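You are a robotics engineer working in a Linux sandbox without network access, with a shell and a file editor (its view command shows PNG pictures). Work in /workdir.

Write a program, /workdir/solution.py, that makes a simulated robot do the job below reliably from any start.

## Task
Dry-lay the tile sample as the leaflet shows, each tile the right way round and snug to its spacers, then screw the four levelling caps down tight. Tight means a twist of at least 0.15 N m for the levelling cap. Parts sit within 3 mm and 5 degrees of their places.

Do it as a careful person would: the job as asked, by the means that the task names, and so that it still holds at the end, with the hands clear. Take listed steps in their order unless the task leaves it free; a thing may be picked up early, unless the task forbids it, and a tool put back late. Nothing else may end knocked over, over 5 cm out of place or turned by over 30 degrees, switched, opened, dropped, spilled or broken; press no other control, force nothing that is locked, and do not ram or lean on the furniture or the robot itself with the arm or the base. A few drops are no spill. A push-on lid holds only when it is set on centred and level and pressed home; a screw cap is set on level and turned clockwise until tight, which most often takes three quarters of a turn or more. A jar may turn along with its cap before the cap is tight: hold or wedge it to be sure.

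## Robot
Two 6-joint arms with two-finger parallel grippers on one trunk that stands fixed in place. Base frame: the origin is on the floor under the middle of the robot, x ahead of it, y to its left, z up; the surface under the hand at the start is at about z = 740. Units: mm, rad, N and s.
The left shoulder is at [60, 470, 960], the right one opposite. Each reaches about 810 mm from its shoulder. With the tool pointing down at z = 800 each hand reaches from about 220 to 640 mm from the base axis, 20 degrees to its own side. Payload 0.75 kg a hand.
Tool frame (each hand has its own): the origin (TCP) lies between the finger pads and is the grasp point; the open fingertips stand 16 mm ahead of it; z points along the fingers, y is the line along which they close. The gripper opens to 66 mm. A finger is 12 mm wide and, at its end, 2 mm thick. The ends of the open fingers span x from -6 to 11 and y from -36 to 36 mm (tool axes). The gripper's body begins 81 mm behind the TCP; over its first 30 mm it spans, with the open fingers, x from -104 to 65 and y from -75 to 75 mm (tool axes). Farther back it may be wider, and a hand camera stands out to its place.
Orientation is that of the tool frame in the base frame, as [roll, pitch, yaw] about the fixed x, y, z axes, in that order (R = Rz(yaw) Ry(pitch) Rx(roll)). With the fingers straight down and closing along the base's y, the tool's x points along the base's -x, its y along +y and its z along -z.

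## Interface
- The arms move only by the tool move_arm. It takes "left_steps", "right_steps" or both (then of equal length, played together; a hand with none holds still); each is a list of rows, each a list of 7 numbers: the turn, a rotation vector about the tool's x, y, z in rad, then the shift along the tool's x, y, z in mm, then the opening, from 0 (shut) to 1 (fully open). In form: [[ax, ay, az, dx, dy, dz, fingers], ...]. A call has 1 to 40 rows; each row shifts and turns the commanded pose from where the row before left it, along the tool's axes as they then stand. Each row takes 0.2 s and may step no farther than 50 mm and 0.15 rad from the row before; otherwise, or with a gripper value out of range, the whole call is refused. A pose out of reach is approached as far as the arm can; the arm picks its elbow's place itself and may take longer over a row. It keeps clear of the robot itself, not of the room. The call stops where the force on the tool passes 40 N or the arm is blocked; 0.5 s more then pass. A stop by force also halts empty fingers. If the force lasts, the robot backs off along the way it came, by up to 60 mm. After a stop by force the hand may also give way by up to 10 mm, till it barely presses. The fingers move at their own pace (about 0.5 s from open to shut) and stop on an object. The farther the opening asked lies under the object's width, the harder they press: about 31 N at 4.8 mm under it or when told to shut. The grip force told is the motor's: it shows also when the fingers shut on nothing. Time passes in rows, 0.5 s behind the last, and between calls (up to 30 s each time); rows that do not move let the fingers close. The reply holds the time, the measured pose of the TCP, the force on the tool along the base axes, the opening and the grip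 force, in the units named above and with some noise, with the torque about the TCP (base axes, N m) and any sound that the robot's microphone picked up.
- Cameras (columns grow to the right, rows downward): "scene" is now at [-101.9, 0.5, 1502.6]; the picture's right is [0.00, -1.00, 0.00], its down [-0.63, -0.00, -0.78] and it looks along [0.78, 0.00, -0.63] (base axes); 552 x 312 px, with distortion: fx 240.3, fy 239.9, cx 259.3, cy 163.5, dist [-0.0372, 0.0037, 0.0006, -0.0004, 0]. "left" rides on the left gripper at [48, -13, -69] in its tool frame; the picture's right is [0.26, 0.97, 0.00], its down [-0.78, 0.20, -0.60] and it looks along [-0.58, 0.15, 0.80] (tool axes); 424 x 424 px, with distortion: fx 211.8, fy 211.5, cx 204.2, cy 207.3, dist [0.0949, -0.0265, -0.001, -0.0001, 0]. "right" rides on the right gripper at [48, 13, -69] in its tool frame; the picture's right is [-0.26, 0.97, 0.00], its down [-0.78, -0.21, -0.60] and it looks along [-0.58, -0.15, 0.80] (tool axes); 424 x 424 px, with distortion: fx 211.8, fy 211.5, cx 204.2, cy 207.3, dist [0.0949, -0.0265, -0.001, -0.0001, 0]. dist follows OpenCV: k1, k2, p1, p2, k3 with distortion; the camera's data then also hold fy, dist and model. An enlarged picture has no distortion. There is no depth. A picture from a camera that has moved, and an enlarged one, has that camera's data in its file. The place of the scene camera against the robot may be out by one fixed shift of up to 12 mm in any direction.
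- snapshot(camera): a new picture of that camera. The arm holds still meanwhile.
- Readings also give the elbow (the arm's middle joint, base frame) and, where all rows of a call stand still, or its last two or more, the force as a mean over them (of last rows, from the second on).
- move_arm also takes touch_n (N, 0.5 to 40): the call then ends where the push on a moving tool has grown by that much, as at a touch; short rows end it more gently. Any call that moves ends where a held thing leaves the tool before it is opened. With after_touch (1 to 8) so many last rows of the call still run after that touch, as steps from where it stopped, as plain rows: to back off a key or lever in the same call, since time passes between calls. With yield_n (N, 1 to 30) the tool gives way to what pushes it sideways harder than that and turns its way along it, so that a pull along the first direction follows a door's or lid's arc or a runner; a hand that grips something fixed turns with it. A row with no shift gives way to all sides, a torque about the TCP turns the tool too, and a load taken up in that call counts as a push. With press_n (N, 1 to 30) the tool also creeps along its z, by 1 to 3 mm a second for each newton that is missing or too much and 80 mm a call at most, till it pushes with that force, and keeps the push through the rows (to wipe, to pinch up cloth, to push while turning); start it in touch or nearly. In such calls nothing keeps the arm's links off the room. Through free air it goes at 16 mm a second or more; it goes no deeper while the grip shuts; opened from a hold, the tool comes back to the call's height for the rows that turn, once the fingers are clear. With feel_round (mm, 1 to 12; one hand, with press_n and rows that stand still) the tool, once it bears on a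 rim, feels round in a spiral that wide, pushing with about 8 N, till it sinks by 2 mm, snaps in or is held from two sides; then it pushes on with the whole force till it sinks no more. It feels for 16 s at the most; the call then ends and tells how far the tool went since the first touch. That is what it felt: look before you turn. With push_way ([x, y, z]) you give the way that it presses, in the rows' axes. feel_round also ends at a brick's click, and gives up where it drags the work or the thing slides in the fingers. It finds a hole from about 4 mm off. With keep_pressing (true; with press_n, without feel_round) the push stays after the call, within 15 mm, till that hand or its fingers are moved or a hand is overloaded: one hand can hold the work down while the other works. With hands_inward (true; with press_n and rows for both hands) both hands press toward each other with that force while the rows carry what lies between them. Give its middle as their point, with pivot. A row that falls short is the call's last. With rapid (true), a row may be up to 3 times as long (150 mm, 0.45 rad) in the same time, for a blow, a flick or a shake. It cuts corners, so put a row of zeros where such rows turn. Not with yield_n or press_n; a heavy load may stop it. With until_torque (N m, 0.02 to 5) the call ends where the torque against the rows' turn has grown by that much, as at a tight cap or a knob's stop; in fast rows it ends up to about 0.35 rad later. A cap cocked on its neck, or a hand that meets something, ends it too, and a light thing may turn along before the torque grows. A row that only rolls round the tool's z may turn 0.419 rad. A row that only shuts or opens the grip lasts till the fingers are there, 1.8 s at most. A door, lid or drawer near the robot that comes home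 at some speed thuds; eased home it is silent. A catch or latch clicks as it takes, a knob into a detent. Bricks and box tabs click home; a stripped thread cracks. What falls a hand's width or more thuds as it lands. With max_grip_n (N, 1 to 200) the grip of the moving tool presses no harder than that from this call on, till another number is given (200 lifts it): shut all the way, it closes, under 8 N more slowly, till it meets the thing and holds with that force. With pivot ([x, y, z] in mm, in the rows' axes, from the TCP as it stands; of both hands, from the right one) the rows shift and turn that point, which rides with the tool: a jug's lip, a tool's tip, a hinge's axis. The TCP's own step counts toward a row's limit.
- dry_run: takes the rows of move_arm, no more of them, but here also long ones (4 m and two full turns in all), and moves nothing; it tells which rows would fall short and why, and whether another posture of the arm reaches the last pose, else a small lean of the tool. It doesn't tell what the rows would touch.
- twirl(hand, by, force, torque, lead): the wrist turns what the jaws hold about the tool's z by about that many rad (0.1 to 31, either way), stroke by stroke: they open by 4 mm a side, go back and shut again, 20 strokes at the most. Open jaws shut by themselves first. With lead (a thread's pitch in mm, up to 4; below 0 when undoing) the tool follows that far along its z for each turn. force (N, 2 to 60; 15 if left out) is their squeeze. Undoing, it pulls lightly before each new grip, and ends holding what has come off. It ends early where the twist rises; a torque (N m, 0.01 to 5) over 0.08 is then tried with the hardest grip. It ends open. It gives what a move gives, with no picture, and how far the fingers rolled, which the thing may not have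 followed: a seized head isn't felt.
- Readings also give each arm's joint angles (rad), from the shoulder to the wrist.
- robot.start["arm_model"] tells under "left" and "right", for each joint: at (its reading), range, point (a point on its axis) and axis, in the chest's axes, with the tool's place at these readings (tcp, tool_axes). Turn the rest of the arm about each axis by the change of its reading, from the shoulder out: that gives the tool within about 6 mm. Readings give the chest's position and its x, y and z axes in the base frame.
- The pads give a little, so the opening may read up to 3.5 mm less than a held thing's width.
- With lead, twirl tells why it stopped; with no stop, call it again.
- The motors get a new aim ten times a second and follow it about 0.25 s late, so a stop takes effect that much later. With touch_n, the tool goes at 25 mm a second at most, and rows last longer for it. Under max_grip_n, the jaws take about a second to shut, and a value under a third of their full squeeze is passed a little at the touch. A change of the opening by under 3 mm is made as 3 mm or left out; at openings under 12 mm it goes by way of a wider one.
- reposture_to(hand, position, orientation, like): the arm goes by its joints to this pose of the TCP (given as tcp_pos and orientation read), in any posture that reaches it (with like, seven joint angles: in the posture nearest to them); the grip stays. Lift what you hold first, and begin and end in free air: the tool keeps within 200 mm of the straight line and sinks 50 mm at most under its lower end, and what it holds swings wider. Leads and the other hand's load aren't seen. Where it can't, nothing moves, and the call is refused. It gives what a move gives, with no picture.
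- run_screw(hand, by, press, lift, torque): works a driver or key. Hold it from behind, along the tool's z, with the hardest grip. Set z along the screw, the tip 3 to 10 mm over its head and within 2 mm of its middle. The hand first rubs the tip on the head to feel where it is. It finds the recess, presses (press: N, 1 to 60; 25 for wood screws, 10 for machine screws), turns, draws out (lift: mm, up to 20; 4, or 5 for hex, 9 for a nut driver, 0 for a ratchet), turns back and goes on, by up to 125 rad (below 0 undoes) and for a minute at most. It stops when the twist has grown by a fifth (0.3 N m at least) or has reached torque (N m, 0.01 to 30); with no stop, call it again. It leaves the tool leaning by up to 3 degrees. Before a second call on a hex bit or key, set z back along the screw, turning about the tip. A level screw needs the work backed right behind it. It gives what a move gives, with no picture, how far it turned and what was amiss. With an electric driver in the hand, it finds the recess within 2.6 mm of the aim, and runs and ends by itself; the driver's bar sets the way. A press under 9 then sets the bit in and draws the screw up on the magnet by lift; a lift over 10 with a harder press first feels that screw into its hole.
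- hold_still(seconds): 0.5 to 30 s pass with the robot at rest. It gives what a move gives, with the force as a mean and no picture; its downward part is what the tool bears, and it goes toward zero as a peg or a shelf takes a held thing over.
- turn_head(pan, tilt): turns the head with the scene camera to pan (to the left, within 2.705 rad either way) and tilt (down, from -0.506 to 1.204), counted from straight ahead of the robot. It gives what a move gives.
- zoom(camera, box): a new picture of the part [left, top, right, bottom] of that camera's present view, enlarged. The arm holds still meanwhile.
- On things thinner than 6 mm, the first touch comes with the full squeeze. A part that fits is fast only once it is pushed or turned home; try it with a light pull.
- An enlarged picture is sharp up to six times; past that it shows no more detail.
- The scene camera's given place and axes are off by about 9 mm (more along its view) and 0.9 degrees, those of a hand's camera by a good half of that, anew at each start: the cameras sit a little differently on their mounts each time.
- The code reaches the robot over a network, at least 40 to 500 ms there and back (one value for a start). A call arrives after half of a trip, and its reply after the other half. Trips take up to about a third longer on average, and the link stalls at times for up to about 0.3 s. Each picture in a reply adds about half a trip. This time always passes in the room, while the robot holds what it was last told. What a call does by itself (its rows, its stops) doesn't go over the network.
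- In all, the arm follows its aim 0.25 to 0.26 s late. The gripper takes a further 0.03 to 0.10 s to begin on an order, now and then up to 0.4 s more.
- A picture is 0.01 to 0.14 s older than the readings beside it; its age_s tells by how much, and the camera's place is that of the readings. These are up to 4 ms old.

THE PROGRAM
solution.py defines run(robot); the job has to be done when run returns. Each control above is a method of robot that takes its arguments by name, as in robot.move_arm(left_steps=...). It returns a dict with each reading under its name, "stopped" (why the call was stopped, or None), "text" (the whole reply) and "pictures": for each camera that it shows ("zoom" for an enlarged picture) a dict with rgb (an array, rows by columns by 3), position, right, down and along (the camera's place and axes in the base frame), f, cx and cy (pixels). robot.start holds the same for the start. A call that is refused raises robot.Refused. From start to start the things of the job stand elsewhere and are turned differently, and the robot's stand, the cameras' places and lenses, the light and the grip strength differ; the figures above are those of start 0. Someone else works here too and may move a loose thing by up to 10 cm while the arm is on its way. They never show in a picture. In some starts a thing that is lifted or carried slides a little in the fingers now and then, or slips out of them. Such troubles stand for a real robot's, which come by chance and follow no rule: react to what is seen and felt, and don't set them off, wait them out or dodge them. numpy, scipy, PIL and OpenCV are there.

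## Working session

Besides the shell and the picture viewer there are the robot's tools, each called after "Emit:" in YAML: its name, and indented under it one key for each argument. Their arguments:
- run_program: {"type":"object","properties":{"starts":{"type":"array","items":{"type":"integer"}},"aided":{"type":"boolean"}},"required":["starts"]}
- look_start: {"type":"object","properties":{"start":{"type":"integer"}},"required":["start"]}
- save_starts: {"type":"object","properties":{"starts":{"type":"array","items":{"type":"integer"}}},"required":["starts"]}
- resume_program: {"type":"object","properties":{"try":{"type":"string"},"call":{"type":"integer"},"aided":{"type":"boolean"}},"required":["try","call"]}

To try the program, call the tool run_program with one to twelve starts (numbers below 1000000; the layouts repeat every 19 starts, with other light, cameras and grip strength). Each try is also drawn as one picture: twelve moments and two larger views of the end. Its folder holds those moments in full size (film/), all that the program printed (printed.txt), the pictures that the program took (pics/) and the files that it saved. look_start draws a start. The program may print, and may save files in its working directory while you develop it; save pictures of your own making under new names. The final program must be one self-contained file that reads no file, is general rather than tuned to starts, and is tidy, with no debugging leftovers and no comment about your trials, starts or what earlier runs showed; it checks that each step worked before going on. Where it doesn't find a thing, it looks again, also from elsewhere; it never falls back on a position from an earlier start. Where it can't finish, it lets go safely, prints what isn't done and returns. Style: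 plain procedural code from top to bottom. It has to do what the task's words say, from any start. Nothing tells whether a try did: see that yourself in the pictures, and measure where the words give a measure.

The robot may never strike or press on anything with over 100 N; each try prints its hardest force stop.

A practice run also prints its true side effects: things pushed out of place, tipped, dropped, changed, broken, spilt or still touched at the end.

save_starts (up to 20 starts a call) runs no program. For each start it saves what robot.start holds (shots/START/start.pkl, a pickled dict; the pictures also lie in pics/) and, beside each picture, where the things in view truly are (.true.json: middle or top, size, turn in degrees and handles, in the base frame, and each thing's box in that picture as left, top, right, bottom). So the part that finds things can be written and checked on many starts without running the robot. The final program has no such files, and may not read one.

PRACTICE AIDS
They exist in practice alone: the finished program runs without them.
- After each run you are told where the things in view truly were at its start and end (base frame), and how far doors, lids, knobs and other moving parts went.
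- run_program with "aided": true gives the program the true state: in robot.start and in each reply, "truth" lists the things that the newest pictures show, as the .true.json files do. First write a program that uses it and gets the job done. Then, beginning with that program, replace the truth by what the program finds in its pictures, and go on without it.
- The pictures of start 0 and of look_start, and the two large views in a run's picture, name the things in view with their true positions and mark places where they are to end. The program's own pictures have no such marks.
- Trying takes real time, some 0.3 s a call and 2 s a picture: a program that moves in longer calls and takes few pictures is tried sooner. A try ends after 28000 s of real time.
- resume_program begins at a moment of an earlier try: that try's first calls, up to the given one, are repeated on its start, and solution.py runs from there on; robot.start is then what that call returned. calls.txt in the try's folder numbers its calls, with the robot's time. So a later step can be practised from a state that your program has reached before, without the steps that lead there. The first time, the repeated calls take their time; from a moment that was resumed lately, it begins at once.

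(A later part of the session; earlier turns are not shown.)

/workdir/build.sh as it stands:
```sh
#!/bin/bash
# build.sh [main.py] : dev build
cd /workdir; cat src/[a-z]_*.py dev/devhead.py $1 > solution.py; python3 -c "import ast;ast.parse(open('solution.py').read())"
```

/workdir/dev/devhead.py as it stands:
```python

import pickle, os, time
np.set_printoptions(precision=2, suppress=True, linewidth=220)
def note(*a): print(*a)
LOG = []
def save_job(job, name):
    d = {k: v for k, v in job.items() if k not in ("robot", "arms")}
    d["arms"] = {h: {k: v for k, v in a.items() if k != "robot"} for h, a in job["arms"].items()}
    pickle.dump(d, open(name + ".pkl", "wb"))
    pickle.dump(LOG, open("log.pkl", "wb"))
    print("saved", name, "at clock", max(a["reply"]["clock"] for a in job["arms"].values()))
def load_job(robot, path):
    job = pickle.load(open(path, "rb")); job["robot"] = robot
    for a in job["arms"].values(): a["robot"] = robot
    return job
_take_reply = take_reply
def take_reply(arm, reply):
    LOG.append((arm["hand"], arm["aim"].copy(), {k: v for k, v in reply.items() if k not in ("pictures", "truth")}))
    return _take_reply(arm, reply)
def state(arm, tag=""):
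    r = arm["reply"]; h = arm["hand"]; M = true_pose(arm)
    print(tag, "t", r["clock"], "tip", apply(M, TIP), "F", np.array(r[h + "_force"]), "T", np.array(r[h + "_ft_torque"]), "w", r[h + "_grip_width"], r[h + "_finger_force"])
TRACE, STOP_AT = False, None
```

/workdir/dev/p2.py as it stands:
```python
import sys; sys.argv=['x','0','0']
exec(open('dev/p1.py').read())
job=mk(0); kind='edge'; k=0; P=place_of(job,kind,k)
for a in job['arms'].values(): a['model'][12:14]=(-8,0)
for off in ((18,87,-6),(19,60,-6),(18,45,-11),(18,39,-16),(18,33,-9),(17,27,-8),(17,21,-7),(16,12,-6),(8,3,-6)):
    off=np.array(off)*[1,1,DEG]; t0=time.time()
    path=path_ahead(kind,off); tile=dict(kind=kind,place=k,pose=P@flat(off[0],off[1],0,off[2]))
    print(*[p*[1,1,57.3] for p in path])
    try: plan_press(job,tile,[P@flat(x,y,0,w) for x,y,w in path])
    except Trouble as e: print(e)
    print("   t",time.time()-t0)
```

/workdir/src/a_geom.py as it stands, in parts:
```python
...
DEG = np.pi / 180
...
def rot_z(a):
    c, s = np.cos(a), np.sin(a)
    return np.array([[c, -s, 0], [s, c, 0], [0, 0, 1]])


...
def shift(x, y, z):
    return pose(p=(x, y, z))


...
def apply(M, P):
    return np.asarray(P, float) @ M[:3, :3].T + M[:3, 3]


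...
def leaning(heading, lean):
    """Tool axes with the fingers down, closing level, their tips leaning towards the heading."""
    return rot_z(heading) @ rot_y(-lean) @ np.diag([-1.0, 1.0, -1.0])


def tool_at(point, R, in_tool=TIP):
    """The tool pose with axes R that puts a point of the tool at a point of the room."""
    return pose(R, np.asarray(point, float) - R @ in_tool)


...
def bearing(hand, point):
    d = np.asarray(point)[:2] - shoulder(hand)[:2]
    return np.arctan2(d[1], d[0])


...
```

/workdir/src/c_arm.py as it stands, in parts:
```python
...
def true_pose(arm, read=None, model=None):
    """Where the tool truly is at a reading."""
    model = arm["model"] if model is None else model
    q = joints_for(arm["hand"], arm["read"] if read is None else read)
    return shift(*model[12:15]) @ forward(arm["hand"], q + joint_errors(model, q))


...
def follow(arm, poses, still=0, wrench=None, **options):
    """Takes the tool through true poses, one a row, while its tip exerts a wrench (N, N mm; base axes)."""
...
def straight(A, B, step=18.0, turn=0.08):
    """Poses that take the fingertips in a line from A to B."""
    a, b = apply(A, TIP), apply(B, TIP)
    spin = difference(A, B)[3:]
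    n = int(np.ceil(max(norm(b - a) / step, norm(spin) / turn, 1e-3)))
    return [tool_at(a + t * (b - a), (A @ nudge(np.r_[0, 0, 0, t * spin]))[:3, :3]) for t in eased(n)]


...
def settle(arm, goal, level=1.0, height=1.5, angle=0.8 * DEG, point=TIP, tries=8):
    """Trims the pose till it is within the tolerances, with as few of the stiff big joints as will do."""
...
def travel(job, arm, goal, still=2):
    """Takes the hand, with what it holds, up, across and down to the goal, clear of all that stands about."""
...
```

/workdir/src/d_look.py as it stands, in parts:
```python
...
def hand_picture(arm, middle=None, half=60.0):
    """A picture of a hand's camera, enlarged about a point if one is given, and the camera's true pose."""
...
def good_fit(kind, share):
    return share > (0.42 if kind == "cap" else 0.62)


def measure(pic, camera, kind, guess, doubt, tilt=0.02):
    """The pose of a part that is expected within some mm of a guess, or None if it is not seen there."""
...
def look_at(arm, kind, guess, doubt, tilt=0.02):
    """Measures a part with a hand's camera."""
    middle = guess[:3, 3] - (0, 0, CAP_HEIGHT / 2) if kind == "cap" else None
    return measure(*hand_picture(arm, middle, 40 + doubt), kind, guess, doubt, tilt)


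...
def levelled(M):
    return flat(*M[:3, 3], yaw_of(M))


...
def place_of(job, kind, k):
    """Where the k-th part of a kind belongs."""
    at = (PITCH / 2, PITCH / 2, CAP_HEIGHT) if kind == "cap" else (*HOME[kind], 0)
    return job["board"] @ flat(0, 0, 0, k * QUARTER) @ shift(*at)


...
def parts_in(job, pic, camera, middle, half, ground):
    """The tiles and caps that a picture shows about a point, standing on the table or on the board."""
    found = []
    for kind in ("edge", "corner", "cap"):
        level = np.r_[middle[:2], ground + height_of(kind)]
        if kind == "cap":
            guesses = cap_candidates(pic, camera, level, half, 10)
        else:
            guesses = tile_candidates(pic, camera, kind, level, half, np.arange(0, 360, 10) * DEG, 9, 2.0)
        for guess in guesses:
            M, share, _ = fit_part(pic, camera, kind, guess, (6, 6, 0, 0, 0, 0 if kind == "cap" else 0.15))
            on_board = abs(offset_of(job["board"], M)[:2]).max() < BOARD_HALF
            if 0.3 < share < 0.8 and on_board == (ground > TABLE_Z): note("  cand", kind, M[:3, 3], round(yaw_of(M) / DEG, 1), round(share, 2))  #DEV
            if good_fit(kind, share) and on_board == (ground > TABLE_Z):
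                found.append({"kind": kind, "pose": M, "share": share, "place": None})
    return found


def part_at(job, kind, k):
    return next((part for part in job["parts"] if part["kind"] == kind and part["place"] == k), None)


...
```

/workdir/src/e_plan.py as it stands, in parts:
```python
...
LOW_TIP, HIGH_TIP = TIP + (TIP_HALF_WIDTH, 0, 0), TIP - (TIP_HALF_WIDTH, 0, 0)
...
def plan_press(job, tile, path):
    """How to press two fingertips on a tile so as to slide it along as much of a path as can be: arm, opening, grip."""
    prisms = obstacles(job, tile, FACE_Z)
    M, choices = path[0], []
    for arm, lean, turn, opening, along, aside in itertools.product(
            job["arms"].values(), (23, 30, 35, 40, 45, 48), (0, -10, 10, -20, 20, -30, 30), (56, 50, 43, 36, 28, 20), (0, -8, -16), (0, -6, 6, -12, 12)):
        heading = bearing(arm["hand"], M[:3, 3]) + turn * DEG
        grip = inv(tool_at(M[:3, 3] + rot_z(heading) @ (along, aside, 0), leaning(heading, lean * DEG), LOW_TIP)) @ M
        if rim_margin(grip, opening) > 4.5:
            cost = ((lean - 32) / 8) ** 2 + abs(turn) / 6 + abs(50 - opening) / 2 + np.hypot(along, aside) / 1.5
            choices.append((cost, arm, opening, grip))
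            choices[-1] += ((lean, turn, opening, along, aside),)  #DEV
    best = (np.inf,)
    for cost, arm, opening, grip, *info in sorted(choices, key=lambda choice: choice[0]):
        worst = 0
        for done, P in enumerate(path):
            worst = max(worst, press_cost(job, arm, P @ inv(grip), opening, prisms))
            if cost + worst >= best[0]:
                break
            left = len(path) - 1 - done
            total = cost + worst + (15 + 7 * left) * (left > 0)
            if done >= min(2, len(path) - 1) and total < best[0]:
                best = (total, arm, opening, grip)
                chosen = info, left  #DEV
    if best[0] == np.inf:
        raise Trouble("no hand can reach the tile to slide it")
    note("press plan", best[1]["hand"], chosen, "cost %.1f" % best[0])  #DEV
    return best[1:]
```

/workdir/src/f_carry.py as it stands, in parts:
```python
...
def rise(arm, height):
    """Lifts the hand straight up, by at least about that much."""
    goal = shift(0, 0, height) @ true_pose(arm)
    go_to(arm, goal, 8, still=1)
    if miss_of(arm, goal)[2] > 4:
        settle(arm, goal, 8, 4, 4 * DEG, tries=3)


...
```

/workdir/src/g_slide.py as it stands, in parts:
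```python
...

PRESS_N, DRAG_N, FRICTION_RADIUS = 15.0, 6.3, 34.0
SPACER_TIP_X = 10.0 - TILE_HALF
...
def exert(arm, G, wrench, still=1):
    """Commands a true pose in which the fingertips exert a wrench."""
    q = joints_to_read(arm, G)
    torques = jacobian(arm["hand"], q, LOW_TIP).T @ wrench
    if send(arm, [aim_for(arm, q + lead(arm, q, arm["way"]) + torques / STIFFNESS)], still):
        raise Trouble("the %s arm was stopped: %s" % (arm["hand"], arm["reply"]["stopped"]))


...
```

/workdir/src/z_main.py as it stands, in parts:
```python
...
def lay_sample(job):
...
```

View /workdir/t.png

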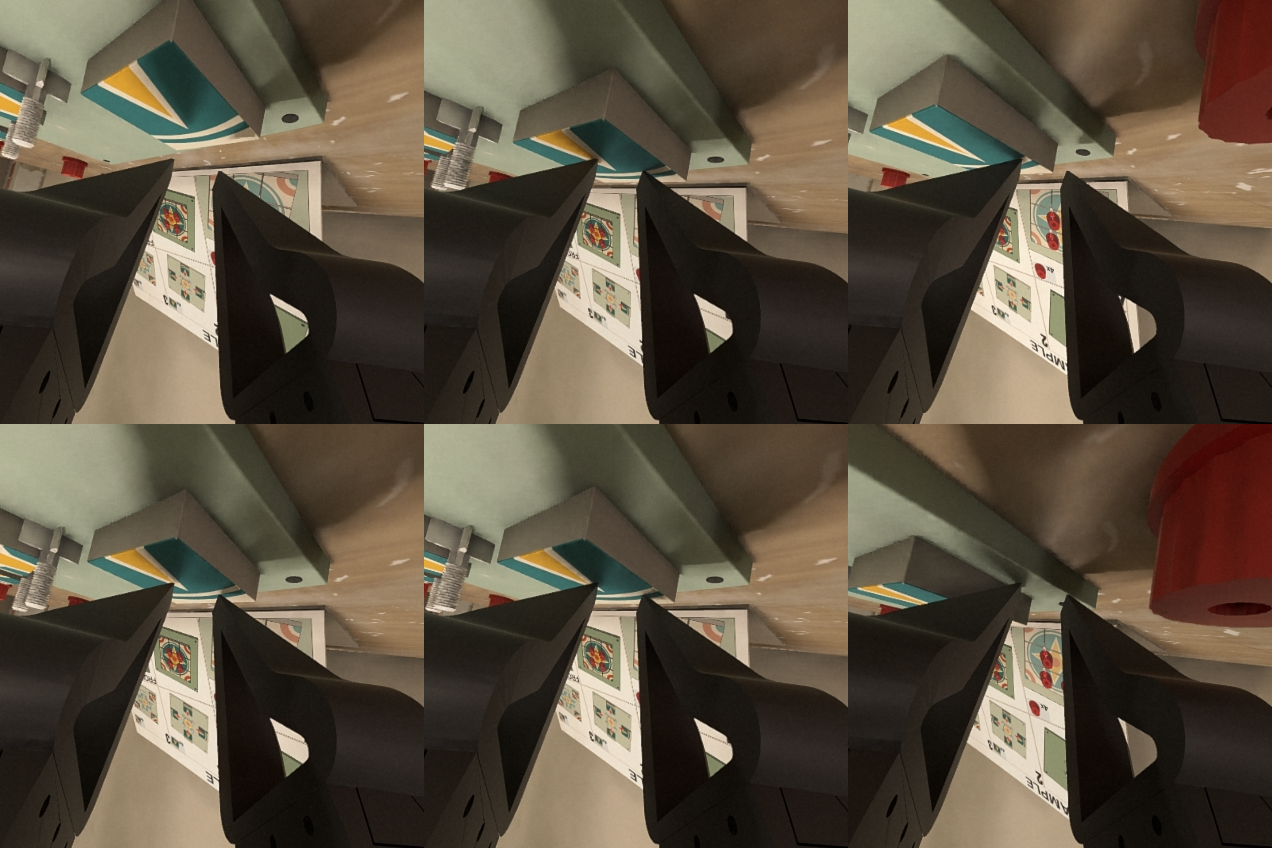

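```bash
cd /workdir && cat > dev/callat.sh <<'EOF'
#!/bin/bash
# callat.sh run name : the call number at which a pickle was saved
d=$(ls -d /workdir/runs/$1*|head -1); t=$(grep "saved $2 at" $d/printed.txt | tail -1 | awk '{print $NF}')
grep -A6 " $t s " $d/calls.txt | head -8
EOF
chmod +x dev/callat.sh; dev/callat.sh 022 cycle1
cat > dev/r2.py <<'EOF'
def run(robot):
    job = load_job(robot, "/workdir/runs/022_start0/cycle1.pkl")
    tile = part_at(job, "edge", 0); kind = "edge"; home = place_of(job, kind, 0); arm = job["arms"]["left"]
    global note
    note = lambda *a: None
    for lean, turn, opening in ((35, 0, 40), (41, 0, 40), (48, 0, 40), (44, 0, 40), (38, -20, 40), (35, 0, 20), (48, -20, 20)):
        M = tile["pose"]
        grip = inv(tool_at(M[:3, 3], leaning(bearing("left", M[:3, 3]) + turn * DEG, lean * DEG), LOW_TIP)) @ M
        arm["opening"] = opening
        for sign in (1, -1):
            travel(job, arm, shift(0, 0, 14) @ tile["pose"] @ inv(grip), still=3)
            seen = look_at(arm, kind, tile["pose"], 8)
            tile["pose"] = levelled(seen)
            G = tile["pose"] @ inv(grip)
            settle(arm, shift(0, 0, 8) @ G, 2.0, 4.0, 1.0 * DEG, tries=3)
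            follow(arm, straight(true_pose(arm), G, 3), 1, np.zeros(6))
            G = true_pose(arm)
            exert(arm, G, np.array([0, 0, -15.0, 0, 0, 0]))
            G = true_pose(arm)
            B = rot_z(bearing("left", G[:3, 3]))
            before = measure(*hand_picture(arm), kind, tile["pose"], 4)
            out = []
            for f in np.arange(1, 11):
                exert(arm, G, np.r_[sign * f * B[:2, 1], -15.0, 0, 0, 0])
                d = B.T @ (apply(true_pose(arm), LOW_TIP) - apply(G, LOW_TIP))
                out.append("%.1f" % d[1])
                if abs(d[1]) > 5: break
            after = measure(*hand_picture(arm), kind, tile["pose"], 9)
            print(lean, turn, opening, sign, "hand", *out, "| tile", None if after is None else B.T @ (after[:3, 3] - before[:3, 3]), "Fz", arm["reply"]["left_force"][2], "tip z %.1f" % apply(G, LOW_TIP)[2])
            if after is not None: tile["pose"] = levelled(after)
            exert(arm, true_pose(arm), np.array([0, 0, -7.0, 0, 0, 0]))
            rise(arm, 14)
EOF
./build.sh dev/r2.py
```

```text
74 187.3 s reposture_to
75 188.7 s hold_still
76 189.0 s zoom
77 190.1 s zoom
78 192.1 s zoom
79 202.2 s move_arm
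80 202.6 s snapshot
```

Emit:
resume_program:
  try: "022_start0"
  call: 74
  aided: true

```text
start 0: the program ran to its end; ended at 500 s after 240 calls; force stops 0; side effects: none; picture: runs/023_start0/film.png
truly, at the start (base frame, mm): edge tile middle [435.0, 218.0, 748.0], turned 168.0 degrees; corner tile middle [401.0, 310.0, 748.0], turned 108.0 degrees; edge tile middle [408.0, -304.0, 748.0], turned 94.0 degrees; corner tile middle [421.0, -198.0, 748.0], turned 124.0 degrees; edge tile middle [672.0, 394.0, 748.0], turned -53.0 degrees; corner tile middle [533.0, 260.0, 748.0], turned -163.0 degrees; edge tile middle [546.0, -146.0, 748.0], turned 166.0 degrees; corner tile middle [488.0, -306.0, 748.0], turned 93.0 degrees; levelling cap middle [700.0, 286.0, 754.0], turned -130.0 degrees; levelling cap middle [625.0, 209.0, 754.0], turned 114.0 degrees; levelling cap middle [558.0, -285.0, 754.0], turned 114.0 degrees; levelling cap middle [657.0, -233.0, 754.0], turned -34.0 degrees
truly, at the end (base frame, mm): edge tile middle [571.0, 136.0, 760.0], turned -96.0 degrees; corner tile middle [401.0, 310.0, 748.0], turned 108.0 degrees; edge tile middle [408.0, -304.0, 748.0], turned 94.0 degrees; corner tile middle [421.0, -198.0, 748.0], turned 124.0 degrees; corner tile middle [533.0, 260.0, 748.0], turned -163.0 degrees; edge tile middle [546.0, -146.0, 748.0], turned 166.0 degrees; corner tile middle [488.0, -306.0, 748.0], turned 93.0 degrees; levelling cap middle [625.0, 209.0, 754.0], turned 114.0 degrees; levelling cap middle [558.0, -285.0, 754.0], turned 114.0 degrees; levelling cap middle [657.0, -233.0, 754.0], turned -34.0 degrees; leaflet middle [823.0, -85.0, 873.0], turned -93.0 degrees
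35 0 40 1 hand -0.1 -0.2 -0.2 -0.2 -0.3 -0.0 -0.0 0.4 0.3 3.3 | tile [-0.48  2.63 -0.33] Fz 23.3 tip z 768.8
35 0 40 -1 hand 0.1 0.1 0.2 0.2 0.2 0.2 0.2 -0.2 -1.7 -4.7 | tile [-1.8  -3.46 -0.53] Fz 22.8 tip z 769.0
41 0 40 1 hand -0.1 -0.0 -0.0 0.0 0.2 0.6 1.0 1.1 1.3 1.7 | tile [-1.66  1.26 -0.22] Fz 22.8 tip z 768.8
41 0 40 -1 hand 0.1 0.1 0.1 0.1 -0.0 -0.0 -0.2 -0.4 -0.7 -1.9 | tile [-4.31 -1.63  0.25] Fz 24.6 tip z 768.7
48 0 40 1 hand -1.5 -1.6 12.5 | tile [-0.1  -0.24  0.31] Fz 21.0 tip z 768.9
48 0 40 -1 hand -2.3 -9.1 | tile [ 0.12  0.45 -0.08] Fz 20.0 tip z 769.2
44 0 40 1 hand -0.1 0.1 0.0 0.2 0.2 0.2 0.5 0.7 1.0 1.7 | tile [-1.96  0.99 -0.21] Fz 24.3 tip z 769.1
44 0 40 -1 hand 0.0 0.0 -0.0 -0.1 -0.3 -0.7 -0.8 -1.3 -2.3 -3.5 | tile [-2.79 -2.57 -0.13] Fz 22.5 tip z 768.9
38 -20 40 1 hand -0.1 -0.0 -0.1 -0.2 -0.1 -0.2 0.1 0.2 0.3 15.9 | tile [-0.74 15.27  0.16] Fz 21.4 tip z 768.9
38 -20 40 -1 hand -0.0 0.1 0.2 0.2 -0.2 -0.5 -2.4 -3.0 -6.9 | tile [-4.22 -6.16 -0.45] Fz 19.9 tip z 769.0
35 0 20 1 hand -0.2 -0.2 -0.3 -0.2 -0.1 0.1 0.3 0.6 0.9 1.7 | tile [-2.28  1.81  0.09] Fz 21.9 tip z 769.0
35 0 20 -1 hand 0.0 0.1 0.1 0.2 -0.1 0.0 -0.8 -1.1 -1.6 -2.2 | tile [-1.15 -1.75 -0.45] Fz 20.9 tip z 768.8
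48 -20 20 1 hand 2.2 9.1 | tile [-1.47  0.13  0.1 ] Fz 22.3 tip z 768.6
48 -20 20 -1 hand -6.0 | tile [ 0.47 -0.1  -0.22] Fz 20.7 tip z 768.5
```

```bash
cd /workdir && sed -i 's/(23, 30, 35, 40, 45, 48), (0, -10, 10/(23, 30, 35, 39, 42), (0, -10, 10/' src/e_plan.py && python3 dev/p2.py | cut -c1-250 | grep -v "   t "; sed -i 's/^PRESS_N, DRAG_N, FRICTION_RADIUS = 15.0, 6.3/PRESS_N, DRAG_N, FRICTION_RADIUS = 14.0, 6.3/' src/g_slide.py
python3 - <<'EOF'
def sub(path, old, new, count=1):
    s=open(path).read()
    assert s.count(old)>=1, (path, old)
    open(path,'w').write(s.replace(old,new,count))
sub('/workdir/src/d_look.py','if 0.3 < share < 0.8 and on_board','if (0.3 if kind == "cap" else 0.6) < share < (0.5 if kind == "cap" else 0.85) and on_board')
sub('/workdir/src/d_look.py','share > (0.42 if kind == "cap" else 0.62)','share > (0.42 if kind == "cap" else 0.68)')
EOF
cat > dev/r1.py <<'EOF'
TRACE, STOP_AT = True, "corner"
ATTEMPTS = 5
def run(robot):
    job = load_job(robot, "/workdir/runs/022_start0/cycle1.pkl")
    job.update(attempts=collections.Counter())
    lay_sample(job)
    print("\n" * 3000)
EOF
./build.sh dev/r1.py
```

```text
[18. 87. -6.] [18. 81. -6.] [19. 75. -6.] [19. 69. -6.] [19. 63. -6.] [19. 57. -6.] [20. 51. -6.] [19. 45. -6.] [19. 39. -6.] [18. 33. -6.] [18. 27. -6.] [17. 21. -6.] [16. 15. -6.] [16. 10. -6.]
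     press plan left ([(42, -20, 20, -8, 12)], 0) cost 42.2
[19. 60. -6.] [19. 54. -6.] [20. 48. -6.] [19. 42. -6.] [19. 36. -6.] [18. 30. -6.] [17. 24. -6.] [17. 18. -6.] [16. 12. -6.] [16. 10. -6.]
     press plan left ([(42, -20, 20, -8, 12)], 0) cost 43.1
[ 18.  45. -11.] [ 18.  39. -10.] [17. 33. -9.] [17. 27. -8.] [17. 21. -8.] [16. 15. -7.] [16. 10. -6.]
     press plan left ([(42, -30, 20, -16, 6)], 0) cost 45.9
[ 18.  39. -16.] [ 18.  33. -14.] [ 17.  27. -12.] [ 17.  21. -10.] [16. 15. -8.] [16. 10. -6.]
     press plan left ([(42, -30, 20, -16, 6)], 0) cost 44.5
[18. 33. -9.] [17. 27. -8.] [17. 21. -7.] [16. 15. -7.] [16. 10. -6.]
     press plan left ([(42, -20, 20, -8, 12)], 0) cost 42.5
[17. 27. -8.] [17. 21. -7.] [16. 15. -7.] [16. 10. -6.]
     press plan left ([(39, 10, 43, -8, -6)], 0) cost 32.7
[17. 21. -7.] [16. 15. -6.] [16. 10. -6.]
     press plan left ([(42, 0, 50, -8, -6)], 0) cost 17.4
[16. 12. -6.] [16. 10. -6.] [11.  7. -6.] [ 9.  1. -6.] [ 6.  0. -4.] [0. 0. 0.]
     press plan left ([(39, 0, 43, 0, 0)], 0) cost 23.0
[ 8.  3. -6.] [ 6.  0. -4.] [0. 0. 0.]
     press plan left ([(42, -10, 50, 0, 0)], 0) cost 15.4
```

Emit:
resume_program:
  try: "022_start0"
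  call: 74
  aided: true

```text
start 0: the program ran to its end; ended at 656 s after 299 calls; force stops 0; side effects: none; picture: runs/024_start0/film.png
truly, at the start (base frame, mm): edge tile middle [435.0, 218.0, 748.0], turned 168.0 degrees; corner tile middle [401.0, 310.0, 748.0], turned 108.0 degrees; edge tile middle [408.0, -304.0, 748.0], turned 94.0 degrees; corner tile middle [421.0, -198.0, 748.0], turned 124.0 degrees; edge tile middle [672.0, 394.0, 748.0], turned -53.0 degrees; corner tile middle [533.0, 260.0, 748.0], turned -163.0 degrees; edge tile middle [546.0, -146.0, 748.0], turned 166.0 degrees; corner tile middle [488.0, -306.0, 748.0], turned 93.0 degrees; levelling cap middle [700.0, 286.0, 754.0], turned -130.0 degrees; levelling cap middle [625.0, 209.0, 754.0], turned 114.0 degrees; levelling cap middle [558.0, -285.0, 754.0], turned 114.0 degrees; levelling cap middle [657.0, -233.0, 754.0], turned -34.0 degrees
truly, at the end (base frame, mm): edge tile middle [601.0, 19.0, 760.0], turned -91.0 degrees; corner tile middle [401.0, 310.0, 748.0], turned 108.0 degrees; edge tile middle [408.0, -304.0, 748.0], turned 94.0 degrees; corner tile middle [421.0, -198.0, 748.0], turned 124.0 degrees; edge tile middle [543.0, 84.0, 760.0], turned -7.0 degrees; corner tile middle [533.0, 260.0, 748.0], turned -163.0 degrees; edge tile middle [546.0, -146.0, 748.0], turned 166.0 degrees; corner tile middle [488.0, -306.0, 748.0], turned 93.0 degrees; levelling cap middle [700.0, 286.0, 754.0], turned -130.0 degrees; levelling cap middle [625.0, 209.0, 754.0], turned 114.0 degrees; levelling cap middle [558.0, -285.0, 754.0], turned 114.0 degrees; levelling cap middle [657.0, -233.0, 754.0], turned -34.0 degrees
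```

```bash
cd /workdir && cat > dev/v.sh <<'EOF'
#!/bin/bash
# v.sh run [pattern] : the main lines of a run's print
f=$(ls -d /workdir/runs/$1*|head -1)/printed.txt
grep -E "^(WORK|survey|press|plan|screw|stopped|edge|corner|cap|passed|Trace|.*Error)|  slide|  post gap${2:+|$2}" $f | cut -c1-${W:-170}
EOF
chmod +x dev/v.sh; dev/v.sh 024
```

```text
survey EEEEKKKKCCCC min share 1.00 e0(11.7 82.5 -7.1)
WORK ('edge', 0) 1
press plan left ([(42, -20, 20, -8, 12)], 0) cost 44.3
  slide edge 0 [12.2  81.46 -7.03] slip [-0.32 -0.51 -0.19] rim 7 room 62 t 207 [18.33 81.46 -7.03]
  slide edge 0 [17.67 81.56 -7.09] slip [-0.21 -0.83 -0.1 ] rim 7 room 44 t 212 [19.65 56.64 -7.09]
  slide edge 0 [19.7  57.04 -6.93] slip [ 0.15  0.18 -0.18] rim 8 room 35 t 225 [20.5  45.   -6.93]
  slide edge 0 [20.34 44.79 -7.09] slip [ 0.14 -0.06 -0.26] rim 7 room 16 t 232 [17.24 19.98 -6.31]
  slide edge 0 [15.84 20.51 -6.46] slip [-0.17  0.14 -1.25] rim 7 room 6 t 244 [16. 10. -6.]
  slide edge 0 [16.23 10.11 -6.33] slip [-0.37  0.74 -1.91] rim 8 room -3 t 250 [ 7.02  3.62 -6.  ]
survey EEEEKKKKCCCC min share 1.00 e0(17.0 8.8 -6.3)
WORK ('edge', 0) 2
press plan left ([(39, 0, 50, 0, 0)], 0) cost 24.5
  slide edge 0 [17.    8.66 -6.31] slip [ 1.26 -0.58  0.1 ] rim 7 room 12 t 286 [ 7.01  3.64 -6.  ]
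survey EEEEKKKKCCCC min share 1.00 e0(8.4 7.5 -6.9)
WORK ('edge', 0) 3
press plan left ([(42, -10, 50, 0, 0)], 0) cost 16.8
  slide edge 0 [ 8.65  7.29 -6.77] slip [-0.03  0.92  0.23] rim 9 room 7 t 319 [ 6.17 -6.12 -6.77]
  slide edge 0 [ 6.09 -5.14 -9.15] slip [ 0.47  2.04 -2.14] rim 7 room 3 t 329 [-3.  -1.5  0. ]
  slide edge 0 [ 1.75 -1.92 -3.75] slip [5.84 0.9  1.37] rim 5 room 1 t 332 [-3.  -1.5  0. ]
  slide edge 0 [ 0.83 -1.23 -2.65] slip [ 9.03  0.6  -0.95] rim 3 room 1 t 336 [-3.  -1.5  0. ]
  slide edge 0 [-0.84  0.04 -0.73] slip [10.19  0.49 -2.5 ] rim 2 room 2 t 353 [-3.   -0.73  0.  ]
survey EEEEKKKKCCCC min share 1.00 e0(0.3 -0.4 -0.6)
WORK ('edge', 1) 1
plan edge 1 cost 26.8 of 6.9 left arrives [661.42 384.  ]
press plan left ([(30, -10, 50, 0, 0)], 0) cost 3.2
  slide edge 1 [24.22  5.88 -6.33] slip [ 0.45 -0.12  0.01] rim 9 room 18 t 420 [16. 10. -6.]
  slide edge 1 [ 8.6  15.63 -7.75] slip [ 0.97 -0.19 -0.82] rim 9 room 11 t 425 [ 7.6   1.66 -7.75]
  slide edge 1 [ 8.69  1.81 -7.97] slip [ 0.61  0.4  -0.7 ] rim 9 room 14 t 434 [ 5.74 -6.8  -7.97]
  slide edge 1 [ 6.59 -4.8  -8.31] slip [ 1.68  2.13 -0.61] rim 8 room 3 t 440 [-3.  -1.5  0. ]
  slide edge 1 [ 3.67 -3.23 -8.42] slip [ 9.72  0.75 -9.49] rim -2 room -2 t 451 [-3.  -1.5  0. ]
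survey EEEEKKKKCCCC min share 1.00 e0(0.3 -0.4 -0.6) e1(3.6 -3.4 -8.3)
WORK ('edge', 1) 2
press plan left ([(35, -10, 50, 0, 0)], 0) cost 3.7
edge 1: the tile does not lie as expected
survey EEEEKKKKCCCC min share 1.00 e0(0.3 -0.4 -0.6) e1(32.8 25.9 -0.8)
WORK ('edge', 1) 3
press plan left ([(23, 0, 50, 0, 0)], 0) cost 1.3
  slide edge 1 [32.32 25.96 -0.58] slip [ 0.54 -0.12 -0.02] rim 8 room 14 t 505 [16. 10. -6.]
  slide edge 1 [17.43 10.83 -4.5 ] slip [0.69 0.25 1.21] rim 8 room 6 t 519 [ 6.19  4.64 -6.  ]
  slide edge 1 [ 7.59  4.65 -7.07] slip [ 1.09  0.46 -0.29] rim 7 room 13 t 528 [ 5.75 -6.29 -7.07]
  slide edge 1 [ 7.06 -4.74 -8.29] slip [ 1.39  1.72 -1.23] rim 7 room 4 t 534 [-3.  -1.5  0. ]
  slide edge 1 [ 3.46 -2.96 -7.8 ] slip [ 8.89  0.78 -9.93] rim -2 room -1 t 559 [-3.  -1.5  0. ]
survey EEEEKKKKCCCC min share 1.00 e0(0.3 -0.4 -0.6) e1(3.4 -3.4 -7.8)
WORK ('edge', 1) 4
press plan left ([(35, -10, 50, 0, 0)], 0) cost 3.5
  slide edge 1 [ 3.19 -3.42 -7.71] slip [ 0.59  0.3  -0.23] rim 9 room 4 t 589 [-3.  -1.5  0. ]
  slide edge 1 [ 3.42 -3.09 -7.68] slip [ 7.54 -1.2  -7.94] rim -0 room -1 t 601 [-3.  -1.5  0. ]
survey EEEEKKKKCCCC min share 1.00 e0(0.3 -0.4 -0.6) e1(3.2 -3.2 -7.6)
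WORK ('edge', 1) 5
press plan left ([(35, -10, 50, 0, 0)], 0) cost 3.5
  slide edge 1 [ 2.97 -3.3  -7.45] slip [0.57 1.27 0.01] rim 9 room 5 t 630 [-3.  -1.5  0. ]
  slide edge 1 [ 3.2  -3.3  -7.57] slip [ 6.11 -0.46 -7.79] rim 1 room 0 t 640 [-3.  -1.5  0. ]
survey EEEEKKKKCCCC min share 1.00 e0(0.3 -0.4 -0.6) e1(3.2 -3.3 -7.5)
```

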